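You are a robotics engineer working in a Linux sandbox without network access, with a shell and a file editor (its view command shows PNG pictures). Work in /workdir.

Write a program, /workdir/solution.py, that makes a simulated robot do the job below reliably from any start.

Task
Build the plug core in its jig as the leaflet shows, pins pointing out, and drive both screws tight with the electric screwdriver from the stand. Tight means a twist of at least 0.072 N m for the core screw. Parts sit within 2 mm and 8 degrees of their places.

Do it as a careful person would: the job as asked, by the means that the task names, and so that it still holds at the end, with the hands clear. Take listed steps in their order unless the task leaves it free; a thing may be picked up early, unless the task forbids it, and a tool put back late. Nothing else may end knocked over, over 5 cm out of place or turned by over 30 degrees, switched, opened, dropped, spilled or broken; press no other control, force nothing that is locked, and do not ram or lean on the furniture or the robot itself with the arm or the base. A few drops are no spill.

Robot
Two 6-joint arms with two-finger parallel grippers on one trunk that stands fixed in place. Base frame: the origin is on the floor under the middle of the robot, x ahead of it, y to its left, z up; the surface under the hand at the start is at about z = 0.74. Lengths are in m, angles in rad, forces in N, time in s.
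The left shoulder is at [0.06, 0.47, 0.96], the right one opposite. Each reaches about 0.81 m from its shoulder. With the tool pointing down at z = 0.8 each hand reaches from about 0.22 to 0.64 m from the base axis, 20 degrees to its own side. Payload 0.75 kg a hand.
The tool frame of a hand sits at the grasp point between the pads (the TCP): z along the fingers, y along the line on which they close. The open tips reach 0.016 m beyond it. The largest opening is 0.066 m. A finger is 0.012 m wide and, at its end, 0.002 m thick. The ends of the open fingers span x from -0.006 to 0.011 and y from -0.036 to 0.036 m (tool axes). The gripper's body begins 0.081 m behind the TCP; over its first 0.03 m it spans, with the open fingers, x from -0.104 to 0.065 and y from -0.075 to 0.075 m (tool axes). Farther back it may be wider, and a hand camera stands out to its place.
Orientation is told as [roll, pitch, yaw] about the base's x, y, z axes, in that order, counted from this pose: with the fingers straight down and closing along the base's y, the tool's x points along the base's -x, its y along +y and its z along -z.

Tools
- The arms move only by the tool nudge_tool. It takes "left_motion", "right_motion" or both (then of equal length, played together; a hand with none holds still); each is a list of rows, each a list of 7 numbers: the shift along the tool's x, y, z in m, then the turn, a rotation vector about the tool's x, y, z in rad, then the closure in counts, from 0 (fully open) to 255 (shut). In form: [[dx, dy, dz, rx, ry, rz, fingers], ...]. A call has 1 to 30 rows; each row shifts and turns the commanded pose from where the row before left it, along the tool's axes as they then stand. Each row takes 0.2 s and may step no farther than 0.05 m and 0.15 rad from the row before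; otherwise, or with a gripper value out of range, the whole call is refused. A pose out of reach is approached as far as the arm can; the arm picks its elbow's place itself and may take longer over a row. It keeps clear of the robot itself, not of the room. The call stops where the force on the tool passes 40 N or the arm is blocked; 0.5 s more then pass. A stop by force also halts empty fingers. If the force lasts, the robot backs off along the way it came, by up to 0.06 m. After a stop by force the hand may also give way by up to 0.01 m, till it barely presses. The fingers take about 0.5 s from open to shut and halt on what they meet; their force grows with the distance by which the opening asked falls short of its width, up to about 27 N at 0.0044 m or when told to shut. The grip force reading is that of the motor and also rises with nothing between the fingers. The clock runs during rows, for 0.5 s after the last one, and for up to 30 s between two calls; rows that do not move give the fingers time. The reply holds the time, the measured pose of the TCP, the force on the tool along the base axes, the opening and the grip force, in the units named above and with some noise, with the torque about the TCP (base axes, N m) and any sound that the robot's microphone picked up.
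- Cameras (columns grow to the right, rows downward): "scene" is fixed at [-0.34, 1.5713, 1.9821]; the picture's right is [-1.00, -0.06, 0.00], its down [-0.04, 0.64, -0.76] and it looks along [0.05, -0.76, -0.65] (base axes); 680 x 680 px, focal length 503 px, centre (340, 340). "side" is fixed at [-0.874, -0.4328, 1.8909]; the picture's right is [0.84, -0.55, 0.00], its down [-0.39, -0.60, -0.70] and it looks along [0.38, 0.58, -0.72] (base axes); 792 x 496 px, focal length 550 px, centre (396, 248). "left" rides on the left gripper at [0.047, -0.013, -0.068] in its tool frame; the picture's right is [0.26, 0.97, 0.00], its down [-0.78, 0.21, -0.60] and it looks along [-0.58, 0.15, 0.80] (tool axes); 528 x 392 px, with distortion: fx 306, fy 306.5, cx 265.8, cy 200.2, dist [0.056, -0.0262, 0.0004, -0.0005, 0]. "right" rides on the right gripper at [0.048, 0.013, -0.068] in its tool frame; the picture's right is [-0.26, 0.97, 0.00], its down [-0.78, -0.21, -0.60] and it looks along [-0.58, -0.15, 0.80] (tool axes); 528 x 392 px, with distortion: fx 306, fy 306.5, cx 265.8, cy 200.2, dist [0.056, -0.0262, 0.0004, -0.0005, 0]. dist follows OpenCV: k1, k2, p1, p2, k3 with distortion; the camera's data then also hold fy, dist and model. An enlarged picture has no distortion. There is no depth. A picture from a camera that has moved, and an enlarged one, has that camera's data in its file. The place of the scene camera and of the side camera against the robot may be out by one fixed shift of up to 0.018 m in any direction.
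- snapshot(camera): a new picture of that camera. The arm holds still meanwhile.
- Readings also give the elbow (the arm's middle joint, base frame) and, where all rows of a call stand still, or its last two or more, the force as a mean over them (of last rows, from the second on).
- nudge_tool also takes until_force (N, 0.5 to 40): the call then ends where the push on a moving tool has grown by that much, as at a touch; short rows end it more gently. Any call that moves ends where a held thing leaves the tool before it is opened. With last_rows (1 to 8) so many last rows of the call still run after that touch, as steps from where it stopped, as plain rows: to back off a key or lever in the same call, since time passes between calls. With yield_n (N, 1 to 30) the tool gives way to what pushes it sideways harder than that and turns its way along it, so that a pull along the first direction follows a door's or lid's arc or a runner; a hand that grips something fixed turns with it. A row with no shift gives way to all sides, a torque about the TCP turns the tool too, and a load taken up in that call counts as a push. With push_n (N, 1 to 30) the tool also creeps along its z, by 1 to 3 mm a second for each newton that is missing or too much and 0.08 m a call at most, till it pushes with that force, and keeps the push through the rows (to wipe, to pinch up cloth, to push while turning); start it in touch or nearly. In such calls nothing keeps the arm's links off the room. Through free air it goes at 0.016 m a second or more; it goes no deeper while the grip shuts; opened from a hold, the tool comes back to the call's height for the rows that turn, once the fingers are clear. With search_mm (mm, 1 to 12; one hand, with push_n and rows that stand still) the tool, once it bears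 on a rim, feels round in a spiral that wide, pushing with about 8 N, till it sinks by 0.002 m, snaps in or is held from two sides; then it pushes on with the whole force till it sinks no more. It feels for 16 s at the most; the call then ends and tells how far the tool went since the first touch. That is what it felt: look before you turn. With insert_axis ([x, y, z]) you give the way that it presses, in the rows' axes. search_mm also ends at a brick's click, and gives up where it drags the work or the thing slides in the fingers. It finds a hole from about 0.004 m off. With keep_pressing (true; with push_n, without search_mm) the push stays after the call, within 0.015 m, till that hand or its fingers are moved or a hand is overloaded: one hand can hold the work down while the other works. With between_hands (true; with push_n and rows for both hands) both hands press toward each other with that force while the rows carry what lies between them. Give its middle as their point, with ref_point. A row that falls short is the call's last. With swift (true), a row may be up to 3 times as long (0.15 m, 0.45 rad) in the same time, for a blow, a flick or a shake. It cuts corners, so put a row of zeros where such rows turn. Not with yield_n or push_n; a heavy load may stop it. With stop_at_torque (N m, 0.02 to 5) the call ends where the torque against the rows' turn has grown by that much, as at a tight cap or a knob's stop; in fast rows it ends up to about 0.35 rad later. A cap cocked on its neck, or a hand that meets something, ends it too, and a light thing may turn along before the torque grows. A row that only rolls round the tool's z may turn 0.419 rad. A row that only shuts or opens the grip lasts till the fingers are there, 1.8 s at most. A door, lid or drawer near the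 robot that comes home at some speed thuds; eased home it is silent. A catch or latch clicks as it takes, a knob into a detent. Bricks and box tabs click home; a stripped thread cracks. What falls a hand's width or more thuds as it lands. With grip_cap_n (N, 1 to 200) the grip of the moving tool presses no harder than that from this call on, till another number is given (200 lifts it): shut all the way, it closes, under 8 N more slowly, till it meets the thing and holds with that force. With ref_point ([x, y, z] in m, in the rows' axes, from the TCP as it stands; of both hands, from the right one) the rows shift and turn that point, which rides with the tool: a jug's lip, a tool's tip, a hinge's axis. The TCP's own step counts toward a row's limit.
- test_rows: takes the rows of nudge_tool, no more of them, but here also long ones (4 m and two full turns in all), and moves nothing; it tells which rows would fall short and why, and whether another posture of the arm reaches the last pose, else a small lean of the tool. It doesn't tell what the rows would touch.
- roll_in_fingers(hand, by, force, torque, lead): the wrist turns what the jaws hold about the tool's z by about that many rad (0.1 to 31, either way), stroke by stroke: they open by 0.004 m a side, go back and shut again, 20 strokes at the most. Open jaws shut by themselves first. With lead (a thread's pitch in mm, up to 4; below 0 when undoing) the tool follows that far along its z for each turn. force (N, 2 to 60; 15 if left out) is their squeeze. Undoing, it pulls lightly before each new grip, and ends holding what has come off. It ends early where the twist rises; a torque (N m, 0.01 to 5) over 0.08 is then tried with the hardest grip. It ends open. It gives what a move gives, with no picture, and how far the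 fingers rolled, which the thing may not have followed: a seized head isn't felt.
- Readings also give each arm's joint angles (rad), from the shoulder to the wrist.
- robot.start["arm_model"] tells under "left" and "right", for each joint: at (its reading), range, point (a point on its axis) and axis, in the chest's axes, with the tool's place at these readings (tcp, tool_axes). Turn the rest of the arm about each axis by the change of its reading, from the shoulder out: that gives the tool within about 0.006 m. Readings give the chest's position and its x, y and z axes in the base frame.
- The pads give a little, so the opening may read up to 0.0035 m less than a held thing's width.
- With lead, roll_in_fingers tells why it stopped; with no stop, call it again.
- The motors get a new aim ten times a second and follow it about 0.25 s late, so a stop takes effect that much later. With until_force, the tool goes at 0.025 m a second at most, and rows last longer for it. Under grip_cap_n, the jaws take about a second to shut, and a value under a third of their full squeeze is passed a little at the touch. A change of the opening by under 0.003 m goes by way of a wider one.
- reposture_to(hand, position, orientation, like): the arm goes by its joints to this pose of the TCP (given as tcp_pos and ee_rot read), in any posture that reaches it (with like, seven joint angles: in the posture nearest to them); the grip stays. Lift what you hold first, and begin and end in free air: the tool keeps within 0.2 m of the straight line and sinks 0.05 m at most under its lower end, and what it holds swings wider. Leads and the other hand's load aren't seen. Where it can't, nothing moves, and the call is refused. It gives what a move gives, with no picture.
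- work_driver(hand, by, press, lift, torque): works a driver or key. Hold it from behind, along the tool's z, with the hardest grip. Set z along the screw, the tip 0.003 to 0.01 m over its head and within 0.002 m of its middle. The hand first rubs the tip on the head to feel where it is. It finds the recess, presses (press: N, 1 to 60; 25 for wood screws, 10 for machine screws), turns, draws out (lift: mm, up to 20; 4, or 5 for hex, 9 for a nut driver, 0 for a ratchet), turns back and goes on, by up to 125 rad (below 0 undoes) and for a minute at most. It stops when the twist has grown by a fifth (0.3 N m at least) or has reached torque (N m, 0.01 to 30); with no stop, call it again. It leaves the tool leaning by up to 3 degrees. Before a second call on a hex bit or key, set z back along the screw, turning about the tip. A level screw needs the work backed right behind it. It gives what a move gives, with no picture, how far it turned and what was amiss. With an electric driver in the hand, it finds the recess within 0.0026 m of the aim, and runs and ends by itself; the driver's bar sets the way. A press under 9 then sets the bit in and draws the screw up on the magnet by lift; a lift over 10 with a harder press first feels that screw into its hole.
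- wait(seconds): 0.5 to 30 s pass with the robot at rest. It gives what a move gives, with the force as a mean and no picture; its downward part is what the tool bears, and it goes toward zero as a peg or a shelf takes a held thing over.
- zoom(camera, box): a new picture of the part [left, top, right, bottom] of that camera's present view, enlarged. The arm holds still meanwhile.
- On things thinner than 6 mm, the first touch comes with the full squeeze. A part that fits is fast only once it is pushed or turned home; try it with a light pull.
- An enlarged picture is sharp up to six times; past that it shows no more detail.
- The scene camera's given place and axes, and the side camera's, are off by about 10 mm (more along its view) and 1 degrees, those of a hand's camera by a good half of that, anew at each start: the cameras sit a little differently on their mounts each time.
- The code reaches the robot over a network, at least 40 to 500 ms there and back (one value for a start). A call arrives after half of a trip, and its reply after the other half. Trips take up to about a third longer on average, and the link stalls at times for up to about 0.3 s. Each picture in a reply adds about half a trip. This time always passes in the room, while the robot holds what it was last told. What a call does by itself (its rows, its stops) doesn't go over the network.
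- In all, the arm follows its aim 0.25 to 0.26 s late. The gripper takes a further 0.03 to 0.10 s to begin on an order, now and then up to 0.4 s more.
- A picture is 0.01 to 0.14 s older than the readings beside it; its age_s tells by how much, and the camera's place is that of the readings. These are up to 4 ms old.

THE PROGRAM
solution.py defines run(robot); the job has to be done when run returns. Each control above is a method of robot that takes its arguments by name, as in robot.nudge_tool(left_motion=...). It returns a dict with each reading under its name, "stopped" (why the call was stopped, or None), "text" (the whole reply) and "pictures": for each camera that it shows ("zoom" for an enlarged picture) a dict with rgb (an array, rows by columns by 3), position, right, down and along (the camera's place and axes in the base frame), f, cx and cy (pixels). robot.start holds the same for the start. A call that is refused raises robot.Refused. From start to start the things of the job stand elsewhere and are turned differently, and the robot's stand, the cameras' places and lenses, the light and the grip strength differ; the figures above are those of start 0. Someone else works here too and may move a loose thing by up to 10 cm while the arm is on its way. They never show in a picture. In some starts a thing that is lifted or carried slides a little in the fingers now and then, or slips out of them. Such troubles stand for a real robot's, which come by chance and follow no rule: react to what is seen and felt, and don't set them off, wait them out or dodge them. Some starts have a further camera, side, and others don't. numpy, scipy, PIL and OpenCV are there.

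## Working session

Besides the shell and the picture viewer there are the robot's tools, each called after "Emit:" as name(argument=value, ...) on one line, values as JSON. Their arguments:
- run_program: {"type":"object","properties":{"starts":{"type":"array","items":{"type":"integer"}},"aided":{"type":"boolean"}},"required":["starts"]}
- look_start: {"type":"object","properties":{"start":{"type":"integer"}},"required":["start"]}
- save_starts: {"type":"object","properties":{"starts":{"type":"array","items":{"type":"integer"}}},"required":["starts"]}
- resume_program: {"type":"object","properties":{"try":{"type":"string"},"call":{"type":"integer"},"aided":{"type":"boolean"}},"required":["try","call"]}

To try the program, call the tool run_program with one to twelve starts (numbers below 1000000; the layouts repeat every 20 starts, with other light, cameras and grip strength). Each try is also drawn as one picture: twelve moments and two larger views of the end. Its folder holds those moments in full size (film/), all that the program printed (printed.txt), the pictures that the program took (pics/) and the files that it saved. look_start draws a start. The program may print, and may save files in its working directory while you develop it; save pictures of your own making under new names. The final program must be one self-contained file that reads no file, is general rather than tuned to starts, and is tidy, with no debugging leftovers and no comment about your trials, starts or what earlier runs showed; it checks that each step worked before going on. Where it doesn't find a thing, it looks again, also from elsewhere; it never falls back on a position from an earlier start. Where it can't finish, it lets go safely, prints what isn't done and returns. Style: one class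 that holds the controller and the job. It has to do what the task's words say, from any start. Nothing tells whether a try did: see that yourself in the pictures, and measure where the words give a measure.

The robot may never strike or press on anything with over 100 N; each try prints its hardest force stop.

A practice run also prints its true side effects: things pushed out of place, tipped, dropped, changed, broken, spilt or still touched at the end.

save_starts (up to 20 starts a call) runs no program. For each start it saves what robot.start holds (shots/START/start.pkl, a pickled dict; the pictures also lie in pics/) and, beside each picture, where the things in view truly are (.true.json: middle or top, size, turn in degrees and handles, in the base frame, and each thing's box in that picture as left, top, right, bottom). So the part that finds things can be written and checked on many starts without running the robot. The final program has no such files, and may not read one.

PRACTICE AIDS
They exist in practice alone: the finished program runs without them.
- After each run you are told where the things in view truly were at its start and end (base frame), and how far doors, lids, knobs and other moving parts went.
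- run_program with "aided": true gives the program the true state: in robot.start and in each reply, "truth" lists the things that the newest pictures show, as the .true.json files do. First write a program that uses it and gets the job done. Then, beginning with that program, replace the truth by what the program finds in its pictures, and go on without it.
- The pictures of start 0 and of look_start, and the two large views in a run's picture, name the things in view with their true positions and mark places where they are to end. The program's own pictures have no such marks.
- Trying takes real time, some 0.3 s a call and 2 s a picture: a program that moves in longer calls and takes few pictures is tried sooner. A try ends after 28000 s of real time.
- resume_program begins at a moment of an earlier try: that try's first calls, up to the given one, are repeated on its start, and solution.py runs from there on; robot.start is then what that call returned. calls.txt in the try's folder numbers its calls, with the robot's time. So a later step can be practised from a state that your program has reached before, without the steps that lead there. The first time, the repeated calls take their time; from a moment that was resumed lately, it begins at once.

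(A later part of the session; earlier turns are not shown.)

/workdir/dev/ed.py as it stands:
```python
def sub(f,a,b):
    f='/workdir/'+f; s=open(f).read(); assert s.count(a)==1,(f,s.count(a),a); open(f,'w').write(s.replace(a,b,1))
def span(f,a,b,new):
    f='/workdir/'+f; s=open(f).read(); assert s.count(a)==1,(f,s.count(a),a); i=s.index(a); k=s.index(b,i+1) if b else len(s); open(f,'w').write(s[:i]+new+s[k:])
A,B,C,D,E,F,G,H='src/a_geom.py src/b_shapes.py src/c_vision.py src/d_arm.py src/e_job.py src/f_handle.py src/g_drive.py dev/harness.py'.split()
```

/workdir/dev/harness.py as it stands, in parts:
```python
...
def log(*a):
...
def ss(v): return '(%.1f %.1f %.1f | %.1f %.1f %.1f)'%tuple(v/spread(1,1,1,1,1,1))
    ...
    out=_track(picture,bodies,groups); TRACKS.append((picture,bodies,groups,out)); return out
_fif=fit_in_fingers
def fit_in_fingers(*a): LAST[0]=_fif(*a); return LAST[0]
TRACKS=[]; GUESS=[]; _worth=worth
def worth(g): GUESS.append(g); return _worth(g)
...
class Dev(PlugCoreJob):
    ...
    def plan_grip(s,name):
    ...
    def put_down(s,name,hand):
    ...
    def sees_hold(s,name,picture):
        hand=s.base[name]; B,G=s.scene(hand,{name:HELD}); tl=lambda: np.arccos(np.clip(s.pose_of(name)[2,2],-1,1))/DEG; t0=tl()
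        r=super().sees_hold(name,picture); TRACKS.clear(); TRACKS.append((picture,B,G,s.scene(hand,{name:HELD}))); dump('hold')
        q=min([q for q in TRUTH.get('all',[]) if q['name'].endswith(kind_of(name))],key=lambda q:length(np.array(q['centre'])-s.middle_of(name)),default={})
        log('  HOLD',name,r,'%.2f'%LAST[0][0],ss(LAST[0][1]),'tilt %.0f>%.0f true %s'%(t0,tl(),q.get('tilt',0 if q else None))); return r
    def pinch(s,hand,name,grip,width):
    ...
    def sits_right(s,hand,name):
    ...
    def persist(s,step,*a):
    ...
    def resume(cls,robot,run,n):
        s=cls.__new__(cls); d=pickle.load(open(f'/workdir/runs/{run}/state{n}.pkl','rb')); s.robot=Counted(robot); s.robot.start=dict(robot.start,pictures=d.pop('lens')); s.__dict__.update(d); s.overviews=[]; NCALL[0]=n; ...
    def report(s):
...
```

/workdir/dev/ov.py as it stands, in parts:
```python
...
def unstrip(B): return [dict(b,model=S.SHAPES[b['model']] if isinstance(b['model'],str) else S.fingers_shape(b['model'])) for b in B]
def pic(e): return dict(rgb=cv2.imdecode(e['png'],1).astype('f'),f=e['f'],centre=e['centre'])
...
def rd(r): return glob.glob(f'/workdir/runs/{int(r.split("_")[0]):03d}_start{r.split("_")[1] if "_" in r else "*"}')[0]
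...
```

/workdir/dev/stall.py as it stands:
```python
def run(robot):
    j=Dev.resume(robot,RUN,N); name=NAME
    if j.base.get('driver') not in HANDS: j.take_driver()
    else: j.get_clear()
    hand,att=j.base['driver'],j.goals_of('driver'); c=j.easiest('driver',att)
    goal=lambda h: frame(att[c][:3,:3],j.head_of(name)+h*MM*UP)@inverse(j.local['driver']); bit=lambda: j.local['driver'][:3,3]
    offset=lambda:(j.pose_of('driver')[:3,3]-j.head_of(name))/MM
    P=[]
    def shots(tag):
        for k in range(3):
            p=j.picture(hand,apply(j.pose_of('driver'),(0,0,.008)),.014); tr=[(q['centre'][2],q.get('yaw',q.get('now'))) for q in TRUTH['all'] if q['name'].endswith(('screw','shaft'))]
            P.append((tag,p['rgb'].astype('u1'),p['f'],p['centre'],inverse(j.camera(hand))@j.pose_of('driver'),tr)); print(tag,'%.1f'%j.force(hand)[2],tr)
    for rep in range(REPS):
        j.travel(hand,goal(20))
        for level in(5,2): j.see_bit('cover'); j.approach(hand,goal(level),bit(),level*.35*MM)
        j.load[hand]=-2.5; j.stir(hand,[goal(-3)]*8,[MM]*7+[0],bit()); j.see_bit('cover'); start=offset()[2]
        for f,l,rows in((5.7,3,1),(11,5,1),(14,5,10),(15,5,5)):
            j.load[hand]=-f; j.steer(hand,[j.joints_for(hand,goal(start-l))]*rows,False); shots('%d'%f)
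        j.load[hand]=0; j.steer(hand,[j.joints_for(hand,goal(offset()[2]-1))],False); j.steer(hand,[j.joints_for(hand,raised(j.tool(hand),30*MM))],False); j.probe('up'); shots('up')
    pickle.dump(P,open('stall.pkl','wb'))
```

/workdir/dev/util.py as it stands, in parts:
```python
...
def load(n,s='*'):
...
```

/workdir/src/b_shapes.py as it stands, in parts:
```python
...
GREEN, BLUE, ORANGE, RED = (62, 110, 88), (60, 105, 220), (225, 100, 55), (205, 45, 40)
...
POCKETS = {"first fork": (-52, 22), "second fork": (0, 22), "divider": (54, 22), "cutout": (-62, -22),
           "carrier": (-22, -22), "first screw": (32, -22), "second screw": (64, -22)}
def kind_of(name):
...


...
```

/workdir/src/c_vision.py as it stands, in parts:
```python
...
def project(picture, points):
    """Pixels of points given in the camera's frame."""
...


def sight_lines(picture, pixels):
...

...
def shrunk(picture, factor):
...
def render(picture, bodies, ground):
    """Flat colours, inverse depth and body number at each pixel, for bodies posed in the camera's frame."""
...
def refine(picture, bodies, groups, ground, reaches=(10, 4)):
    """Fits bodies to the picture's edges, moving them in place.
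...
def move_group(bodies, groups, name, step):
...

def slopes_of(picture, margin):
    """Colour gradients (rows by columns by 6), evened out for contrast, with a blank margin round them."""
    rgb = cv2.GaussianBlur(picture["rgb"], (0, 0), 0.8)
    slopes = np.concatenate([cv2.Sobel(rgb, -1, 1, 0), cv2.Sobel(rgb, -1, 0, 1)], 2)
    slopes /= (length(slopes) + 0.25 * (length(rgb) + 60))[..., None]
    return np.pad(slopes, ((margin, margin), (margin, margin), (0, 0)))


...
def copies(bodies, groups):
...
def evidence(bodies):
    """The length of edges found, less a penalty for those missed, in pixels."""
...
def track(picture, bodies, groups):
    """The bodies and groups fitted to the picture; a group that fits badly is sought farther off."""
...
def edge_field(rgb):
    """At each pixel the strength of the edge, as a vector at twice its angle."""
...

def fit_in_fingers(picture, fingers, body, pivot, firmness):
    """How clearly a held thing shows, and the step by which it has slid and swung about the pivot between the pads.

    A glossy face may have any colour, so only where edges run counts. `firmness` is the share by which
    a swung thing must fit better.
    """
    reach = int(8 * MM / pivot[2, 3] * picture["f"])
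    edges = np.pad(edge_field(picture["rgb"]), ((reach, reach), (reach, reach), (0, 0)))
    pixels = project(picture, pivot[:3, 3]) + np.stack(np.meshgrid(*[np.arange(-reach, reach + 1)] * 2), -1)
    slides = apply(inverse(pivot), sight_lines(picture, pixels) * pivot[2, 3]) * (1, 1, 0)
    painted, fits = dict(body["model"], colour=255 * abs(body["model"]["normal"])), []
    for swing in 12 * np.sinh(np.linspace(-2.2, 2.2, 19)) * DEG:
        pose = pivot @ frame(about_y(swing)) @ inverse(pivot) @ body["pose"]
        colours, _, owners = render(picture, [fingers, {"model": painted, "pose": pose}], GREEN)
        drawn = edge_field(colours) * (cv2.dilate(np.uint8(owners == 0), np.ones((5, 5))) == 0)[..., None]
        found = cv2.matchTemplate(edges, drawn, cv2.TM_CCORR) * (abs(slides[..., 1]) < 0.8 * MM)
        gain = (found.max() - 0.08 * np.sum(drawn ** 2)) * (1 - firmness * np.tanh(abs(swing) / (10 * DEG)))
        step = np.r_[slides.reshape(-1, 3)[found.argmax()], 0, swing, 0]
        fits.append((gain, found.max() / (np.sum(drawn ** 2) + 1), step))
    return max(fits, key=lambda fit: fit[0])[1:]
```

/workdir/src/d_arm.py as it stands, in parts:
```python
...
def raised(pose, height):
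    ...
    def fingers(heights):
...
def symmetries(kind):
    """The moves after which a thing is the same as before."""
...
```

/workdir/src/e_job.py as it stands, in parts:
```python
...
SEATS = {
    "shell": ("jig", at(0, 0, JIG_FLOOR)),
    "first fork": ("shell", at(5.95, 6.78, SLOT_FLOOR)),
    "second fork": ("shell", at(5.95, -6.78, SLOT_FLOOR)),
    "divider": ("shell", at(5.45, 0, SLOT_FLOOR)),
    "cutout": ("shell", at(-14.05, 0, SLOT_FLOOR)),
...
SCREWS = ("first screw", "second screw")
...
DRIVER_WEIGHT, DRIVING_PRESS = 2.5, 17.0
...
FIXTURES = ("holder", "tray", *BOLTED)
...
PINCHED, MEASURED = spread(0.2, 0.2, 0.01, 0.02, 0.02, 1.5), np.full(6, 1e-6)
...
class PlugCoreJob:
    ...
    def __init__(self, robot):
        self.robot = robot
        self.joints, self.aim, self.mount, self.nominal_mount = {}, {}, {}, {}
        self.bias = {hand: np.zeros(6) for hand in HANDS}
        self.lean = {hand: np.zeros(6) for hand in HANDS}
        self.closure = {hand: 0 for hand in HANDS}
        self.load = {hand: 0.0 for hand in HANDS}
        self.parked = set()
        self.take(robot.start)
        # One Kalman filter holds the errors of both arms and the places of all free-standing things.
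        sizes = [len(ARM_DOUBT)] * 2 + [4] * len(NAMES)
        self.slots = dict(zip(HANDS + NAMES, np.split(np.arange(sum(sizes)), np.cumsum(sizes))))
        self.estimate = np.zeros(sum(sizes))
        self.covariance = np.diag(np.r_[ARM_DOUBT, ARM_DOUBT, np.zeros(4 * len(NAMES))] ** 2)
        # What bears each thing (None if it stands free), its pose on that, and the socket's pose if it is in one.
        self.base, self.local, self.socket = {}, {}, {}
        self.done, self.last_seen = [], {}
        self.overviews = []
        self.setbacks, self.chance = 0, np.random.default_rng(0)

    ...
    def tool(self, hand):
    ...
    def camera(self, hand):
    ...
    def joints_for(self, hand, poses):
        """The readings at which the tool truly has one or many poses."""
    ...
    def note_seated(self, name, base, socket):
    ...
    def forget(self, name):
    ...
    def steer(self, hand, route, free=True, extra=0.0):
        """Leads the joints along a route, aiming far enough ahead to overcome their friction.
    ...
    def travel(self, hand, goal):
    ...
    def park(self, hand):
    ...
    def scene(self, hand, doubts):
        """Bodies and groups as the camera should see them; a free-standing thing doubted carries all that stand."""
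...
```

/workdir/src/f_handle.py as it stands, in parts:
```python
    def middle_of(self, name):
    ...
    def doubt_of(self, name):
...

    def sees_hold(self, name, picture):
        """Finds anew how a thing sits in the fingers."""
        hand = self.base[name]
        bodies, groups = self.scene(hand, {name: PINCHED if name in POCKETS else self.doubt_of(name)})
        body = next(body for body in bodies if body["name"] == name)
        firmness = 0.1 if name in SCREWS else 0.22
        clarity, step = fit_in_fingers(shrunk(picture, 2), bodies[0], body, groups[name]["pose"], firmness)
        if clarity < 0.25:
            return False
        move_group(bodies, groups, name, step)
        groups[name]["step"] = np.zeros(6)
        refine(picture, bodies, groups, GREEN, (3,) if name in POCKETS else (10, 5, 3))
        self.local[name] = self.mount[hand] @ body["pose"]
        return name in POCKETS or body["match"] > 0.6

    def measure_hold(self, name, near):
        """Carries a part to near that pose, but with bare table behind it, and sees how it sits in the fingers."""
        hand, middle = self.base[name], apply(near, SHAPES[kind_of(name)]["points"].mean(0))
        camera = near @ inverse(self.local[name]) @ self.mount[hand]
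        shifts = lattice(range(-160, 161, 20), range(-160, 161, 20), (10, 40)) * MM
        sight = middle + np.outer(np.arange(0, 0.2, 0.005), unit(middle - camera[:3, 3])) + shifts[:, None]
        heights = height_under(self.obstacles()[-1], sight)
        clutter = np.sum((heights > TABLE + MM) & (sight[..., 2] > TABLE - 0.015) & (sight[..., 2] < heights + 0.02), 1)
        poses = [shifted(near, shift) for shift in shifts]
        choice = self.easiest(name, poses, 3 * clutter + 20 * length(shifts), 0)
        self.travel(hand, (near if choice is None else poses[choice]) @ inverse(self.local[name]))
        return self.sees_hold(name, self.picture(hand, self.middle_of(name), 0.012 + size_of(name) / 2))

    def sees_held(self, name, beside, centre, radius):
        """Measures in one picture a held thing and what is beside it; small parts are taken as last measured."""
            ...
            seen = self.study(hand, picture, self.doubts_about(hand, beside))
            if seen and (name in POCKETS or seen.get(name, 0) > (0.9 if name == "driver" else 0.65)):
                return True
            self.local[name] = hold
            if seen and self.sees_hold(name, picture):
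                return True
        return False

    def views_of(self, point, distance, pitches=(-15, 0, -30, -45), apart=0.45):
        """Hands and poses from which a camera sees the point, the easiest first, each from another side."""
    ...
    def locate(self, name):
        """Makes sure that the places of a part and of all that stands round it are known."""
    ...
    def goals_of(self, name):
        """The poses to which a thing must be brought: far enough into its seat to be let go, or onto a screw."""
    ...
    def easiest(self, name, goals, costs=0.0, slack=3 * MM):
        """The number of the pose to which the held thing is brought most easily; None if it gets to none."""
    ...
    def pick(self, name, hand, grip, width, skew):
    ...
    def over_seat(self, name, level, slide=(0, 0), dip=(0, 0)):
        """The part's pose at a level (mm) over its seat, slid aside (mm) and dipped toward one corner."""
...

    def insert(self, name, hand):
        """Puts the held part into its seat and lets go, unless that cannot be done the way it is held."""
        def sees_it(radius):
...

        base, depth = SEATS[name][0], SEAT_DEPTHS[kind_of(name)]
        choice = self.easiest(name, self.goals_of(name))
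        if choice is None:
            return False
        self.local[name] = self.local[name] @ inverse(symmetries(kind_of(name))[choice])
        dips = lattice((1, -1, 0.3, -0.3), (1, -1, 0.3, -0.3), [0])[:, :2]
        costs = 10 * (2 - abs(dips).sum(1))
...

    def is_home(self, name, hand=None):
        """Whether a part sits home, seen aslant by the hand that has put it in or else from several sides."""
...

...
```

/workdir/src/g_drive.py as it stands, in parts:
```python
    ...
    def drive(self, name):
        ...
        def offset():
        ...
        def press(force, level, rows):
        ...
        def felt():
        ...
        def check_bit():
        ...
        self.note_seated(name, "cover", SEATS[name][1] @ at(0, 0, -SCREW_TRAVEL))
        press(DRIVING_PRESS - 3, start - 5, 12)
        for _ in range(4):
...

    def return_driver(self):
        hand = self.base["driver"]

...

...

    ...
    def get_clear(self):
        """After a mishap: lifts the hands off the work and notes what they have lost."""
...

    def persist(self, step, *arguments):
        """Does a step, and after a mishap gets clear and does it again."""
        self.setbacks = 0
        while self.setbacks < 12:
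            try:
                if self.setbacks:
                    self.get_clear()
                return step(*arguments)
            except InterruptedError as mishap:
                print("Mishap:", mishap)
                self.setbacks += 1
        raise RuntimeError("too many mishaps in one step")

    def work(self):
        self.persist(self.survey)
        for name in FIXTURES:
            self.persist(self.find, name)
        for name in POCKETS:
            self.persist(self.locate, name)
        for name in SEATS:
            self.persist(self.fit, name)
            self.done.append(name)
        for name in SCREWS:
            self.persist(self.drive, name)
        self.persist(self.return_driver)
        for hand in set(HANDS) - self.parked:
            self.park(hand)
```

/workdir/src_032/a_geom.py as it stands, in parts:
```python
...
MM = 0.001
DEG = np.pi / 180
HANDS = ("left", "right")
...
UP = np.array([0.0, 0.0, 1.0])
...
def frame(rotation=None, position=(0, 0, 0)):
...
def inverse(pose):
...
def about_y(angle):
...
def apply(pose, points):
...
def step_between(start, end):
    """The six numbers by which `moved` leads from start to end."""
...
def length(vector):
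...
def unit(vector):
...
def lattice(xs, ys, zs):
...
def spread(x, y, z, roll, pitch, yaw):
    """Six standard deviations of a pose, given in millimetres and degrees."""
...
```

```bash
cd /workdir && (echo "RUN,N,NAME,REPS='032_start42',678,'first screw',2"; sed "s/else: j.get_clear()/else: j.take(robot.start); j.load['right']=0; j.reset_aim('right'); j.get_clear()/" dev/stall.py) > dev/x.py && ./mk x
```

```text
(no output)
```

Emit:
resume_program(try="032_start42", call=672, aided=true)

```text
start 42: the program ran to its end; ended at 975 s after 76 calls; force stops 0; side effects: hc tools power is still touched; picture: runs/035_start42/film.png
truly, at the start (base frame, m): core shell middle [0.426, 0.254, 0.75], turned -149.0 degrees; core cover middle [0.46, 0.173, 0.752], turned -59.0 degrees; contact fork middle [0.4, -0.082, 0.752], turned -87.0 degrees; contact fork middle [0.403, -0.134, 0.752], turned -87.0 degrees; divider middle [0.407, -0.188, 0.752], turned -87.0 degrees; thermal cutout middle [0.468, -0.263, 0.748], turned 56.0 degrees; prong carrier middle [0.359, -0.124, 0.752], turned -87.0 degrees; core screw middle [0.362, -0.169, 0.755], turned -87.0 degrees; core screw middle [0.363, -0.201, 0.755], turned -87.0 degrees; electric cross screwdriver middle [0.589, -0.23, 0.899], turned -90.0 degrees; core parts holder middle [0.382, -0.135, 0.745], turned -87.0 degrees; way bar (green end pushed in: it drives in; red: o middle [0.584, -0.23, 0.848], slid to 0.005 (shut -0.005, open 0.005); electric cross screwdriver shaft middle [0.59, -0.23, 0.795], turned to 0.0 degrees (shut 0.0, open 360.0); shell tray middle [0.435, 0.214, 0.747], turned -59.0 degrees
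truly, at the end (base frame, m): core shell middle [0.52, -0.015, 0.758], turned -90.0 degrees; core cover middle [0.519, -0.014, 0.768], turned -88.0 degrees; contact fork middle [0.527, -0.017, 0.764], turned -90.0 degrees; contact fork middle [0.513, -0.016, 0.764], turned -90.0 degrees; divider middle [0.52, -0.016, 0.764], turned -90.0 degrees; thermal cutout middle [0.52, 0.004, 0.764], turned 89.0 degrees; prong carrier middle [0.519, -0.046, 0.764], turned -90.0 degrees; core screw middle [0.536, -0.01, 0.769], turned 140.0 degrees; core screw middle [0.503, -0.01, 0.774], turned 21.0 degrees; electric cross screwdriver middle [0.533, -0.011, 0.961], turned -100.0 degrees; way bar (green end pushed in: it drives in; red: o middle [0.529, -0.01, 0.91], slid to 0.005 (shut -0.005, open 0.005); electric cross screwdriver shaft middle [0.534, -0.01, 0.857], turned to -4852.3 degrees (shut 0.0, open 360.0); core parts holder middle [0.381, -0.135, 0.745], turned -86.0 degrees; rocker switch middle [0.425, 0.515, 0.765], turned -90.0 degrees; core leaflet middle [0.811, 0.094, 0.873], turned -77.0 degrees; surge module middle [0.425, 0.573, 0.754], turned -90.0 degrees
truly, parts that move: way bar (green end pushed in: it drives in; red: o slides from -5 (shut) to 5 (open) mm: 5 at the start, 5 to 5 on the way, 5 at the end; electric cross screwdriver shaft turns from 0 (shut) to 360 (open) degrees: 0 at the start, -4852.3 to 0 on the way, -4852.3 at the end
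5 4.8 [(0.772, -167.0), (0.774, -35.0), (0.825, -901.5)]
5 4.8 [(0.772, -167.0), (0.774, -35.0), (0.825, -925.1)]
5 4.8 [(0.772, -167.0), (0.774, -35.0), (0.825, -950.6)]
11 16.9 [(0.773, -165.0), (0.774, -36.0), (0.807, -1182.2)]
11 16.9 [(0.773, -165.0), (0.774, -36.0), (0.801, -1211.0)]
11 16.9 [(0.772, -164.0), (0.774, -35.0), (0.801, -1237.4)]
14 1.6 [(0.773, -164.0), (0.774, -35.0), (0.801, -1328.4)]
14 1.6 [(0.773, -164.0), (0.774, -35.0), (0.801, -1328.4)]
14 1.6 [(0.773, -164.0), (0.774, -35.0), (0.801, -1328.4)]
15 3.1 [(0.773, -164.0), (0.774, -35.0), (0.801, -1328.5)]
15 3.1 [(0.773, -164.0), (0.774, -35.0), (0.801, -1328.5)]
15 3.1 [(0.773, -164.0), (0.774, -35.0), (0.801, -1328.5)]
up -1.9 [(0.773, -164.0), (0.774, -35.0), (0.829, -1328.5)]
up -1.9 [(0.773, -164.0), (0.774, -35.0), (0.829, -1328.5)]
up -1.9 [(0.773, -164.0), (0.774, -35.0), (0.829, -1328.5)]
5 8.6 [(0.772, -36.0), (0.774, -35.0), (0.828, -1559.2)]
5 8.6 [(0.772, -109.0), (0.774, -35.0), (0.828, -1632.3)]
5 8.6 [(0.772, -169.0), (0.774, -35.0), (0.828, -1692.7)]
11 14.2 [(0.771, 133.0), (0.774, -35.0), (0.827, -2109.2)]
11 14.2 [(0.77, -83.0), (0.774, -35.0), (0.827, -2325.6)]
11 14.2 [(0.77, 97.0), (0.774, -35.0), (0.826, -2505.8)]
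14 16.6 [(0.769, 144.0), (0.774, 23.0), (0.826, -3743.0)]
14 16.6 [(0.769, 144.0), (0.774, 22.0), (0.826, -3821.7)]
14 16.6 [(0.769, 144.0), (0.774, 22.0), (0.826, -3920.7)]
15 10.4 [(0.769, 144.0), (0.774, 21.0), (0.827, -4546.6)]
15 10.4 [(0.769, 144.0), (0.774, 21.0), (0.826, -4619.7)]
15 10.4 [(0.769, 144.0), (0.774, 21.0), (0.827, -4692.2)]
up -2.1 [(0.769, 140.0), (0.774, 21.0), (0.857, -4852.3)]
up -2.1 [(0.769, 140.0), (0.774, 21.0), (0.857, -4852.3)]
up -2.1 [(0.769, 140.0), (0.774, 21.0), (0.857, -4852.3)]
```

```bash
cd /workdir && ./lg 35_42 0 999 200 "CHECKPOINT|MAP|TRUTH|approach|stir|held" | sed -E 's/(1fork|2fork|divider|cutout|carrier) [0-9.\/]+ \([^)]*\) //g' | cut -c1-200; tail -22 runs/034_start34/calls.txt | cut -c1-160 | head -8; python dev/ov.py 35_42 $(grep study runs/035_start42/log.txt | awk -F'[][]' '{print $2}' | head -6)
```

```text
[685]travel r [0.5  0.98 1.07 1.64 0.92 1.16] (-0.3 -0.8 -3.1|0.0 0.1 0.1)
[686]study r jig 0.83/697 (-0.0 -0.5 -1.0|0.0 -0.0 0.1) driver 0.84/722 (-0.7 0.0 1.0|0.4 0.7 0.0) shell 0.61/141 (0.4 0.8|-0.9) cover 0.89/435 (-1.1 -0.6|0.2) 1screw 1.00/60 (0.1 -0.1 -3.5|0.0 0.0 -0
[686]HOLD driver True 0.43 (0.1 -0.3|0.0) tilt 0>1 true 2
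[690]study r jig 0.77/730 (-0.2 -0.1 -0.1|-0.0 -0.1 0.1) driver 0.85/712 (-3.5 0.3 3.5|0.5 2.8 -0.5) shell 0.86/225 (0.8 -0.1|-0.7) cover 0.87/495 (-1.5 0.3|0.3) 1screw 0.95/75 (0.1 -0.2 -3.4|0.0 0.0 
[690]HOLD driver True 0.44 (0.1 -0.3|0.0) tilt 0>0 true 1
[698]study r jig 0.78/712 (-0.1 0.2 -0.7|0.0 -0.1 0.1) driver 0.88/715 (-3.1 0.2 3.1|0.4 3.2 -0.7) shell 0.91/210 (-0.4 0.2|2.3) cover 0.95/472 (-0.5 0.2|-3.2) 1screw 0.99/110 (-0.0 -0.0|0.0) 2screw 0
[698]HOLD driver True 0.44 (0.3 0.1|0.0) tilt 1>2 true 3
[717]S up [  8.49 -14.14   0.69] [1.4, 1.2, -4.4] [([0.536, -0.01, 0.773], 0, -164.0), ([0.503, -0.01, 0.774], 0, -35.0), ([0.544, -0.021, 0.932], 2, -98.0), ([0.547, -0.019, 0.78], None, -1328.5)]
[721]travel r [0.49 0.96 1.1  1.62 0.88 1.17] (-1.2 4.0 4.9|0.4 0.1 0.3)
[722]study r jig 0.77/695 (-0.2 -0.3 -0.8|-0.1 -0.1 0.2) driver 0.96/757 (-1.6 0.1 2.0|0.8 1.8 -2.0) shell 0.81/282 (-0.4 0.3|4.9) cover 0.92/505 (-0.5 -1.1|-3.5) 1scr
[725]study r jig 0.76/710 (0.0 -0.4 -0.5|-0.1 -0.1 0.1) driver 0.98/765 (-0.2 0.0 0.3|0.5 0.2 -0.6) shell 0.86/262 (0.4 -0.4|5.4) cover 0.92/520 (-1.6 -0.4|-3.9) 1screw
[732]study r jig 0.78/695 (0.2 0.1 -0.6|-0.1 -0.1 0.1) driver 0.98/790 (0.0 -0.0 0.1|0.3 -0.1 -0.3) shell 0.79/273 (-0.5 0.4|4.1) cover 0.94/520 (-0.5 -1.0|-2.5) 1scre
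[751]S up [-1.61 -3.06 24.22] [1.5, 0.3, -4.6] [([0.536, -0.01, 0.769], 0, 140.0), ([0.503, -0.01, 0.774], 0, 21.0), ([0.533, -0.011, 0.96], 1, -100.0), ([0.535, -0.01, 0.807], None, -4852.3)]
643 868.5 s nudge_tool
644 868.5 s zoom
645 868.6 s zoom
646 868.7 s zoom
647 869.6 s nudge_tool
648 869.6 s zoom
649 869.7 s zoom
650 869.8 s zoom
```

View /workdir/v/m.png

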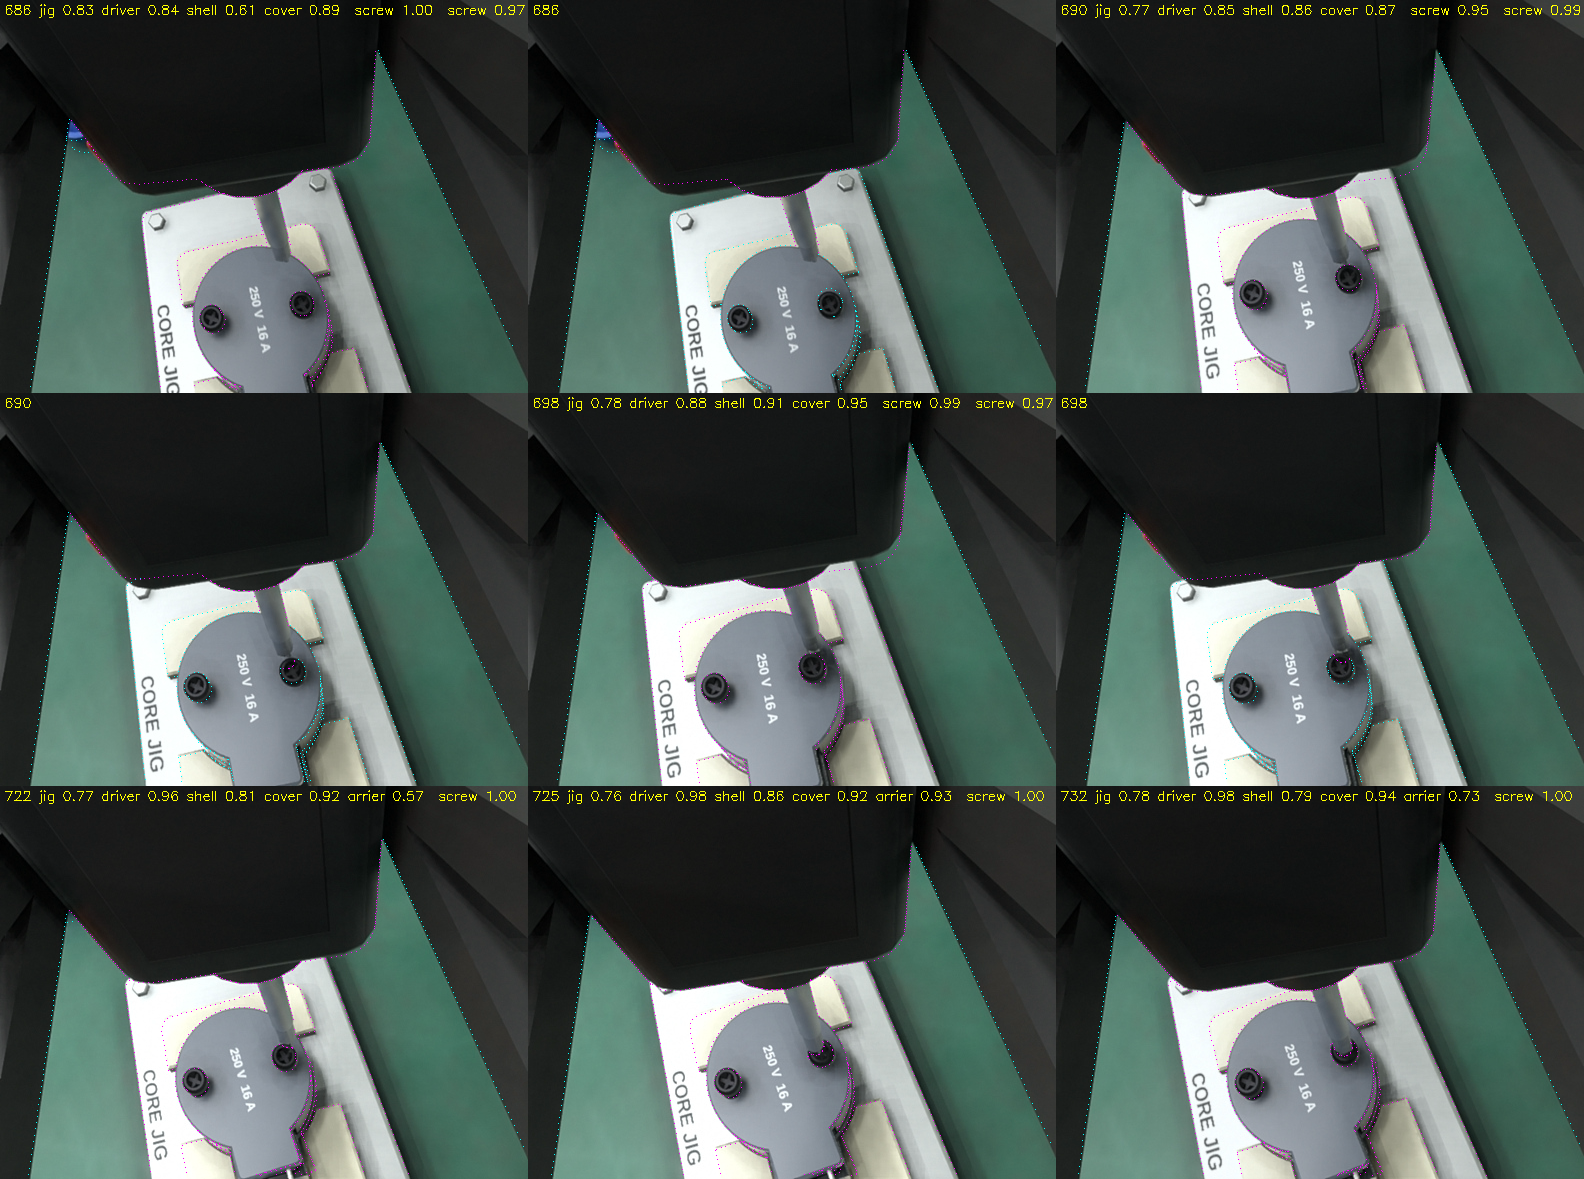

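```bash
cd /workdir/dev && python - <<'E'
from ed import *
span(F,'    def sees_hold(self','    def measure_hold','''    def sees_hold(self, name, picture):
        """Finds anew how a thing sits in the fingers."""
        hand = self.base[name]
        bodies, groups = self.scene(hand, {name: PINCHED if name in POCKETS else 2 * self.doubt_of(name)})
        if name in POCKETS:
            body, seen = fit_small_hold(picture, bodies, groups, name, 0.1 if name in SCREWS else 0.22)
        else:
            body = fit_large_hold(picture, bodies, groups, name)
            seen = body["match"] > (0.85 if name == "driver" else 0.6)
        if seen:
            self.local[name] = self.mount[hand] @ body["pose"]
        return seen

''')
span(C,'def fit_in_fingers(',None,'''def fit_small_hold(picture, bodies, groups, name, firmness):
    """The body of a part that may have slid and swung between the pads, and whether it shows clearly.

    A glossy face may have any colour, so only where edges run counts. `firmness` is the share by which
    a swung part must fit better.
    """
    small, pivot = shrunk(picture, 2), groups[name]["pose"]
    body = next(body for body in bodies if body["name"] == name)
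    reach = int(8 * MM / pivot[2, 3] * small["f"])
    edges = np.pad(edge_field(small["rgb"]), ((reach, reach), (reach, reach), (0, 0)))
    pixels = project(small, pivot[:3, 3]) + np.stack(np.meshgrid(*[np.arange(-reach, reach + 1)] * 2), -1)
    slides = apply(inverse(pivot), sight_lines(small, pixels) * pivot[2, 3]) * (1, 1, 0)
    painted, fits = dict(body["model"], colour=255 * abs(body["model"]["normal"])), []
    for swing in 12 * np.sinh(np.linspace(-2.2, 2.2, 19)) * DEG:
        pose = pivot @ frame(about_y(swing)) @ inverse(pivot) @ body["pose"]
        colours, _, owners = render(small, [bodies[0], {"model": painted, "pose": pose}], GREEN)
        drawn = edge_field(colours) * (cv2.dilate(np.uint8(owners == 0), np.ones((5, 5))) == 0)[..., None]
        found = cv2.matchTemplate(edges, drawn, cv2.TM_CCORR) * (abs(slides[..., 1]) < 0.8 * MM)
        gain = (found.max() - 0.08 * np.sum(drawn ** 2)) * (1 - firmness * np.tanh(abs(swing) / (10 * DEG)))
        step = np.r_[slides.reshape(-1, 3)[found.argmax()], 0, swing, 0]
        fits.append((gain, found.max() / (np.sum(drawn ** 2) + 1), step))
    _, clarity, step = max(fits, key=lambda fit: fit[0])
    restart_group(bodies, groups, name, step)
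    refine(picture, bodies, groups, GREEN, (3,))
    return body, clarity > 0.25


def fit_large_hold(picture, bodies, groups, name):
    """The body of a large thing that may have slid and swung between the pads, fitted from many beginnings."""
    small, fits = shrunk(picture, 3), []
    for slide, depth, swing in lattice((0, -5, 5), (0, -5, 5) if name == "driver" else (0,), (0, -7, 7, -16, 16)):
        fits.append(copies([body for body in bodies if body["name"] in ("fingers", name)], groups))
        restart_group(*fits[-1], name, spread(slide, 0, depth, 0, swing, 0))
        refine(small, *fits[-1], GREEN, (8, 5, 3))
    fits = [track(picture, *fit)[0] for fit in sorted(fits, key=lambda fit: -evidence(fit[0]))[:4]]
    return max(fits, key=evidence)[-1]


''')
sub(C,'def slopes_of(','''def restart_group(bodies, groups, name, step):
    """Moves a group and takes its new pose for the likeliest."""
    move_group(bodies, groups, name, step)
    groups[name]["step"] = np.zeros(6)


def slopes_of(''')
sub(F,'''            if seen and (name in POCKETS or seen.get(name, 0) > (0.9 if name == "driver" else 0.65)):
                return True
            self.local[name] = hold
            if seen and self.sees_hold(name, picture):
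''','''            if beside in seen and (name in POCKETS or seen.get(name, 0) > (0.93 if name == "driver" else 0.65)):
                return True
            self.local[name] = hold
            if seen and name not in POCKETS and self.sees_hold(name, picture):
''')
span(F,'    def is_home(self',None,'''    def is_seen_seated(self, name):
        """Whether a part sits as noted, seen aslant from where a hand is or else from several sides."""
        middle = self.middle_of(name)
        for hand in sorted(set(self.mount) - self.parked):
            sight = middle - self.camera(hand)[:3, 3]
            in_view = length(sight) < 0.18 and unit(sight) @ self.camera(hand)[:3, 2] > 0.8
            if in_view and unit(sight)[2] > -np.cos(18 * DEG) and self.sits_right(hand, name):
                return True
        for hand, pose in self.views_of(middle, 0.14, (10, 0, 25))[:5 if name in self.done else 3]:
            self.travel(hand, pose)
            if self.sits_right(hand, name):
                return True
        return False

    def is_home(self, name):
        """Looks whether a part sits home, and keeps the list of those that do."""
        self.note_seated(name, *SEATS[name])
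        if self.is_seen_seated(name):
            self.done.add(name)
        else:
            self.done.discard(name)
            self.forget(name)
        return name in self.done

    def fit(self, name):
        """Brings a part from wherever it is into its seat."""
        place = self.middle_of(name) if name in self.base else self.last_seen.get(name, UP)
        at_seat = name in self.done or length((place - self.over_seat(name, 0)[:3, 3])[:2]) < 10 * MM
        if at_seat and self.base.get(name) not in HANDS and self.is_home(name):
            return
        for _ in range(4):
            if self.base.get(name) not in HANDS:
                self.locate(name)
                self.pick(name, *self.plan_grip(name))
            hand, choice = self.base[name], self.easiest(name, self.goals_of(name))
            if choice is None or not self.insert(name, hand, symmetries(kind_of(name))[choice]):
                self.put_down(name, hand)
            elif self.is_home(name):
                return
            if choice is not None:
                self.mend(name)
        raise InterruptedError(f"the {name} does not go home")

    def mend(self, name):
        """Sees to it that the parts before this one, as far as they show, still sit home."""
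        order = list(SEATS)
        for earlier in order[order.index("cover") if name in SCREWS else 0:order.index(name)]:
            self.persist(self.fit, earlier)

''')
sub(F,'''    def insert(self, name, hand):
        """Puts the held part into its seat and lets go, unless that cannot be done the way it is held."""''','''    def insert(self, name, hand, symmetry):
        """Tries to put the held part into its seat, that way round, and lets go if it sinks."""''')
sub(F,'''        choice = self.easiest(name, self.goals_of(name))
        if choice is None:
            return False
        self.local[name] = self.local[name] @ inverse(symmetries(kind_of(name))[choice])
''','''        self.local[name] = self.local[name] @ inverse(symmetry)
''')
sub(E,'self.done, self.last_seen = [], {}','self.done, self.loose, self.last_seen = set(), list(SCREWS), {}')
span(G,'''        press(DRIVING_PRESS - 3, start - 5, 12)''','    def return_driver','''        press(DRIVING_PRESS - 3, start - 5, 8)
        firm = 0
        for _ in range(7):
            was_firm = felt() > DRIVING_PRESS - 4
            press(np.clip(DRIVING_PRESS + 1 - felt(), -2, 4) - self.load[hand], start - 5, 6)
            firm += was_firm and felt() > DRIVING_PRESS - 3
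            log("FELT", felt(), self.load[hand], offset())
            if firm == 3 or offset()[2] < start - 11 or self.load[hand] < -1.6 * DRIVING_PRESS:
                break
        press(0, offset()[2] - 1, 1)
        check_bit()
        self.steer(hand, [self.joints_for(hand, raised(self.tool(hand), 30 * MM))], False)
        if firm < 3:
            raise InterruptedError(f"the bit has not been pressed firmly into the {name}")

''')
span(G,'    def persist(self',None,'''    def persist(self, step, *arguments):
        """Does a step, and after a mishap gets clear and does it again."""
        before, self.setbacks = self.setbacks, 0
        while self.setbacks < 12:
            try:
                if self.setbacks:
                    self.get_clear()
                outcome, self.setbacks = step(*arguments), before
                return outcome
            except InterruptedError as mishap:
                print("Mishap:", mishap)
                self.setbacks += 1
        raise RuntimeError("too many mishaps in one step")

    def work(self):
        self.persist(self.survey)
        for name in FIXTURES:
            self.persist(self.find, name)
        for name in POCKETS:
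            self.persist(self.locate, name)
        for name in SEATS:
            if name == "cover":
                self.mend(name)
            self.persist(self.fit, name)
        for _ in range(3):
            for name in self.loose:
                self.persist(self.drive, name)
            self.persist(self.return_driver)
            self.loose = [name for name in self.loose if not self.persist(self.is_seen_seated, name)]
            if not self.loose:
                return
        raise RuntimeError("a screw's head stays above the cover")

    def free_hands(self):
        """Puts away what the hands still hold, and takes them clear of the work."""
        for name, hand in list(self.base.items()):
            if hand in HANDS and name == "driver":
                self.return_driver()
            elif hand in HANDS:
                self.put_down(name, hand)
        for hand in sorted(set(HANDS) - self.parked):
            self.park(hand)

    def run(self):
        for stage in (self.work, lambda: self.persist(self.free_hands)):
            try:
                stage()
            except (RuntimeError, self.robot.Refused) as trouble:
                print("Cannot go on:", trouble)
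        undone = [f"the {name} is not fitted" for name in SEATS if name not in self.done]
        undone += [f"the {name} is not tight" for name in self.loose]
        undone += ["the driver is not in its stand"] * (self.base.get("driver") != "stand")
        print("Not done: " + "; ".join(undone) if undone else "The plug core is built and both screws are tight.")


''')
sub(H,"'%.2f'%LAST[0][0],ss(LAST[0][1]),","ss(step_between(G[name]['pose'],inverse(s.mount[hand])@s.local[name]@inverse([b for b in B if b['name']==name][0]['pose'])@G[name]['pose'])),")
sub(H,'_fif=fit_in_fingers\ndef fit_in_fingers(*a): LAST[0]=_fif(*a); return LAST[0]\n','')
sub(H,"s.done=[k for k in SEATS if s.base.get(k)==SEATS[k][0]];","s.done={k for k in SEATS if s.base.get(k)==SEATS[k][0]}; s.loose=list(SCREWS);")
E
cd .. && ./mk full && cd dev && cat > h6.py <<'E'
from ov import *
import time
rng=np.random.default_rng(0)
def go(e,name,doubt,pert):
    B=[dict(b if pert is not None or a['name']!=name else a,groups=[name]*(a['name']==name),fitted=a['name']==name) for a,b in zip(unstrip(e['bodies']),unstrip(e['out']))]
    G={name:dict(e['groups'][name],spread=2*doubt,groups=[name])}; P0=[b for b in B if b['name']==name][0]['pose']
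    if pert is not None: S.restart_group(B,G,name,pert)
    t=time.time(); b=S.fit_large_hold(pic(e),B,G,name); d=S.step_between(P0,b['pose'])
    return '%.2f/%.1f/%.0f'%(b['match'],S.length(d[:2])*1000,S.length(d[3:])/S.DEG),time.time()-t
for r,ns in(('35_42',(686,690,698)),('32_42',range(650,700))):
    print([go(e,'driver',S.HELD_DRIVER,None) for e in fits(rd(r)) if e['n'] in ns and e['tag']=='study' and 'driver' in e['groups']][:5])
for name,doubt in(('driver',S.HELD_DRIVER),('shell',S.HELD),('cover',S.HELD)):
    out=[]
    for r in('33_21','33_28','33_30','33_34','33_59'):
        E=[e for e in fits(rd(r)) if e['tag']=='study' and name in e['groups'] and np.allclose(e['groups'][name]['spread'],doubt)]
        for e in (E[0],E[-1]): out.append(go(e,name,doubt,S.spread(rng.uniform(-7,7),0,rng.uniform(-7,7)*(1 if name=='driver' else .3),0,rng.uniform(-15,15),0))[0])
    print(name,*out)
E
python h6.py
```

```text
[('0.82/6.5/5', 0.9803955554962158), ('0.85/4.4/4', 1.0739004611968994), ('0.88/6.1/4', 0.9150674343109131)]
[('0.86/6.7/3', 1.0388309955596924), ('0.84/7.1/5', 1.0489890575408936), ('0.84/5.5/5', 1.1603724956512451), ('0.85/7.1/5', 1.0941200256347656), ('0.77/7.2/4', 1.0937819480895996)]
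driver 0.89/1.3/1 0.88/0.1/0 0.91/1.4/1 0.87/0.1/0 0.84/1.1/1 0.84/0.2/0 0.82/0.7/0 0.85/0.0/0 0.79/0.3/1 0.85/0.2/0
shell 0.79/0.8/2 0.71/0.2/1 0.83/0.8/1 0.81/1.5/1 0.76/1.2/5 0.73/1.3/3 0.79/0.2/1 0.76/0.6/1 0.79/0.2/1 0.75/0.3/4
cover 0.64/0.4/2 0.59/2.0/6 0.85/0.6/1 0.71/1.0/1 0.78/1.3/3 0.66/0.2/1 0.70/0.5/3 0.40/7.2/25 0.95/0.8/1 0.83/2.3/8
```

```bash
cd /workdir && ls && wc -l src/*.py dev/*.py | tail -70 && cat mk
```

```text
dev
lg
mk
pics
runs
shots
solution.py
src
src_032
start0
v
   381 src/c_vision.py
   243 src/d_arm.py
   606 src/e_job.py
   452 src/f_handle.py
   177 src/g_drive.py
    55 dev/base.py
    68 dev/bk.py
    22 dev/depth.py
    22 dev/drop.py
    24 dev/e2.py
    27 dev/e3.py
    20 dev/e4.py
    15 dev/e5.py
    13 dev/e6.py
    31 dev/e7.py
    27 dev/e8.py
     5 dev/ed.py
    22 dev/feelstat.py
    10 dev/full.py
    31 dev/h2.py
     9 dev/h3.py
    14 dev/h4.py
    12 dev/h5.py
    17 dev/h6.py
   109 dev/harness.py
    16 dev/heldstat.py
    16 dev/hold.py
    13 dev/holdset.py
    11 dev/hv.py
    13 dev/kin.py
    31 dev/lay.py
    11 dev/m1.py
     4 dev/m10.py
    18 dev/m11.py
    14 dev/m12.py
    20 dev/m13.py
    16 dev/m14.py
     9 dev/m2.py
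    12 dev/m3.py
    50 dev/m4.py
    20 dev/m5.py
    12 dev/m6.py
    29 dev/m7.py
    18 dev/m8.py
    22 dev/m9.py
    73 dev/mod.py
    16 dev/mont.py
    12 dev/mv.py
    24 dev/ov.py
    15 dev/p1.py
    11 dev/p2.py
    15 dev/p3.py
    11 dev/p4.py
     7 dev/quick.py
    11 dev/st.py
    20 dev/stall.py
     4 dev/t1.py
     6 dev/t2.py
    12 dev/t3.py
    26 dev/t4.py
    20 dev/t5.py
    28 dev/t6.py
    12 dev/t7.py
     6 dev/t8.py
    12 dev/t9.py
    23 dev/top.py
    45 dev/util.py
    17 dev/wire.py
    21 dev/x.py
  3512 total
#!/bin/bash
cd /workdir; if [ -n "$1" ]; then cat src/[a-y]_*.py dev/harness.py dev/$1.py > solution.py; else cat src/*.py > solution.py; fi; python -c "import solution"
```

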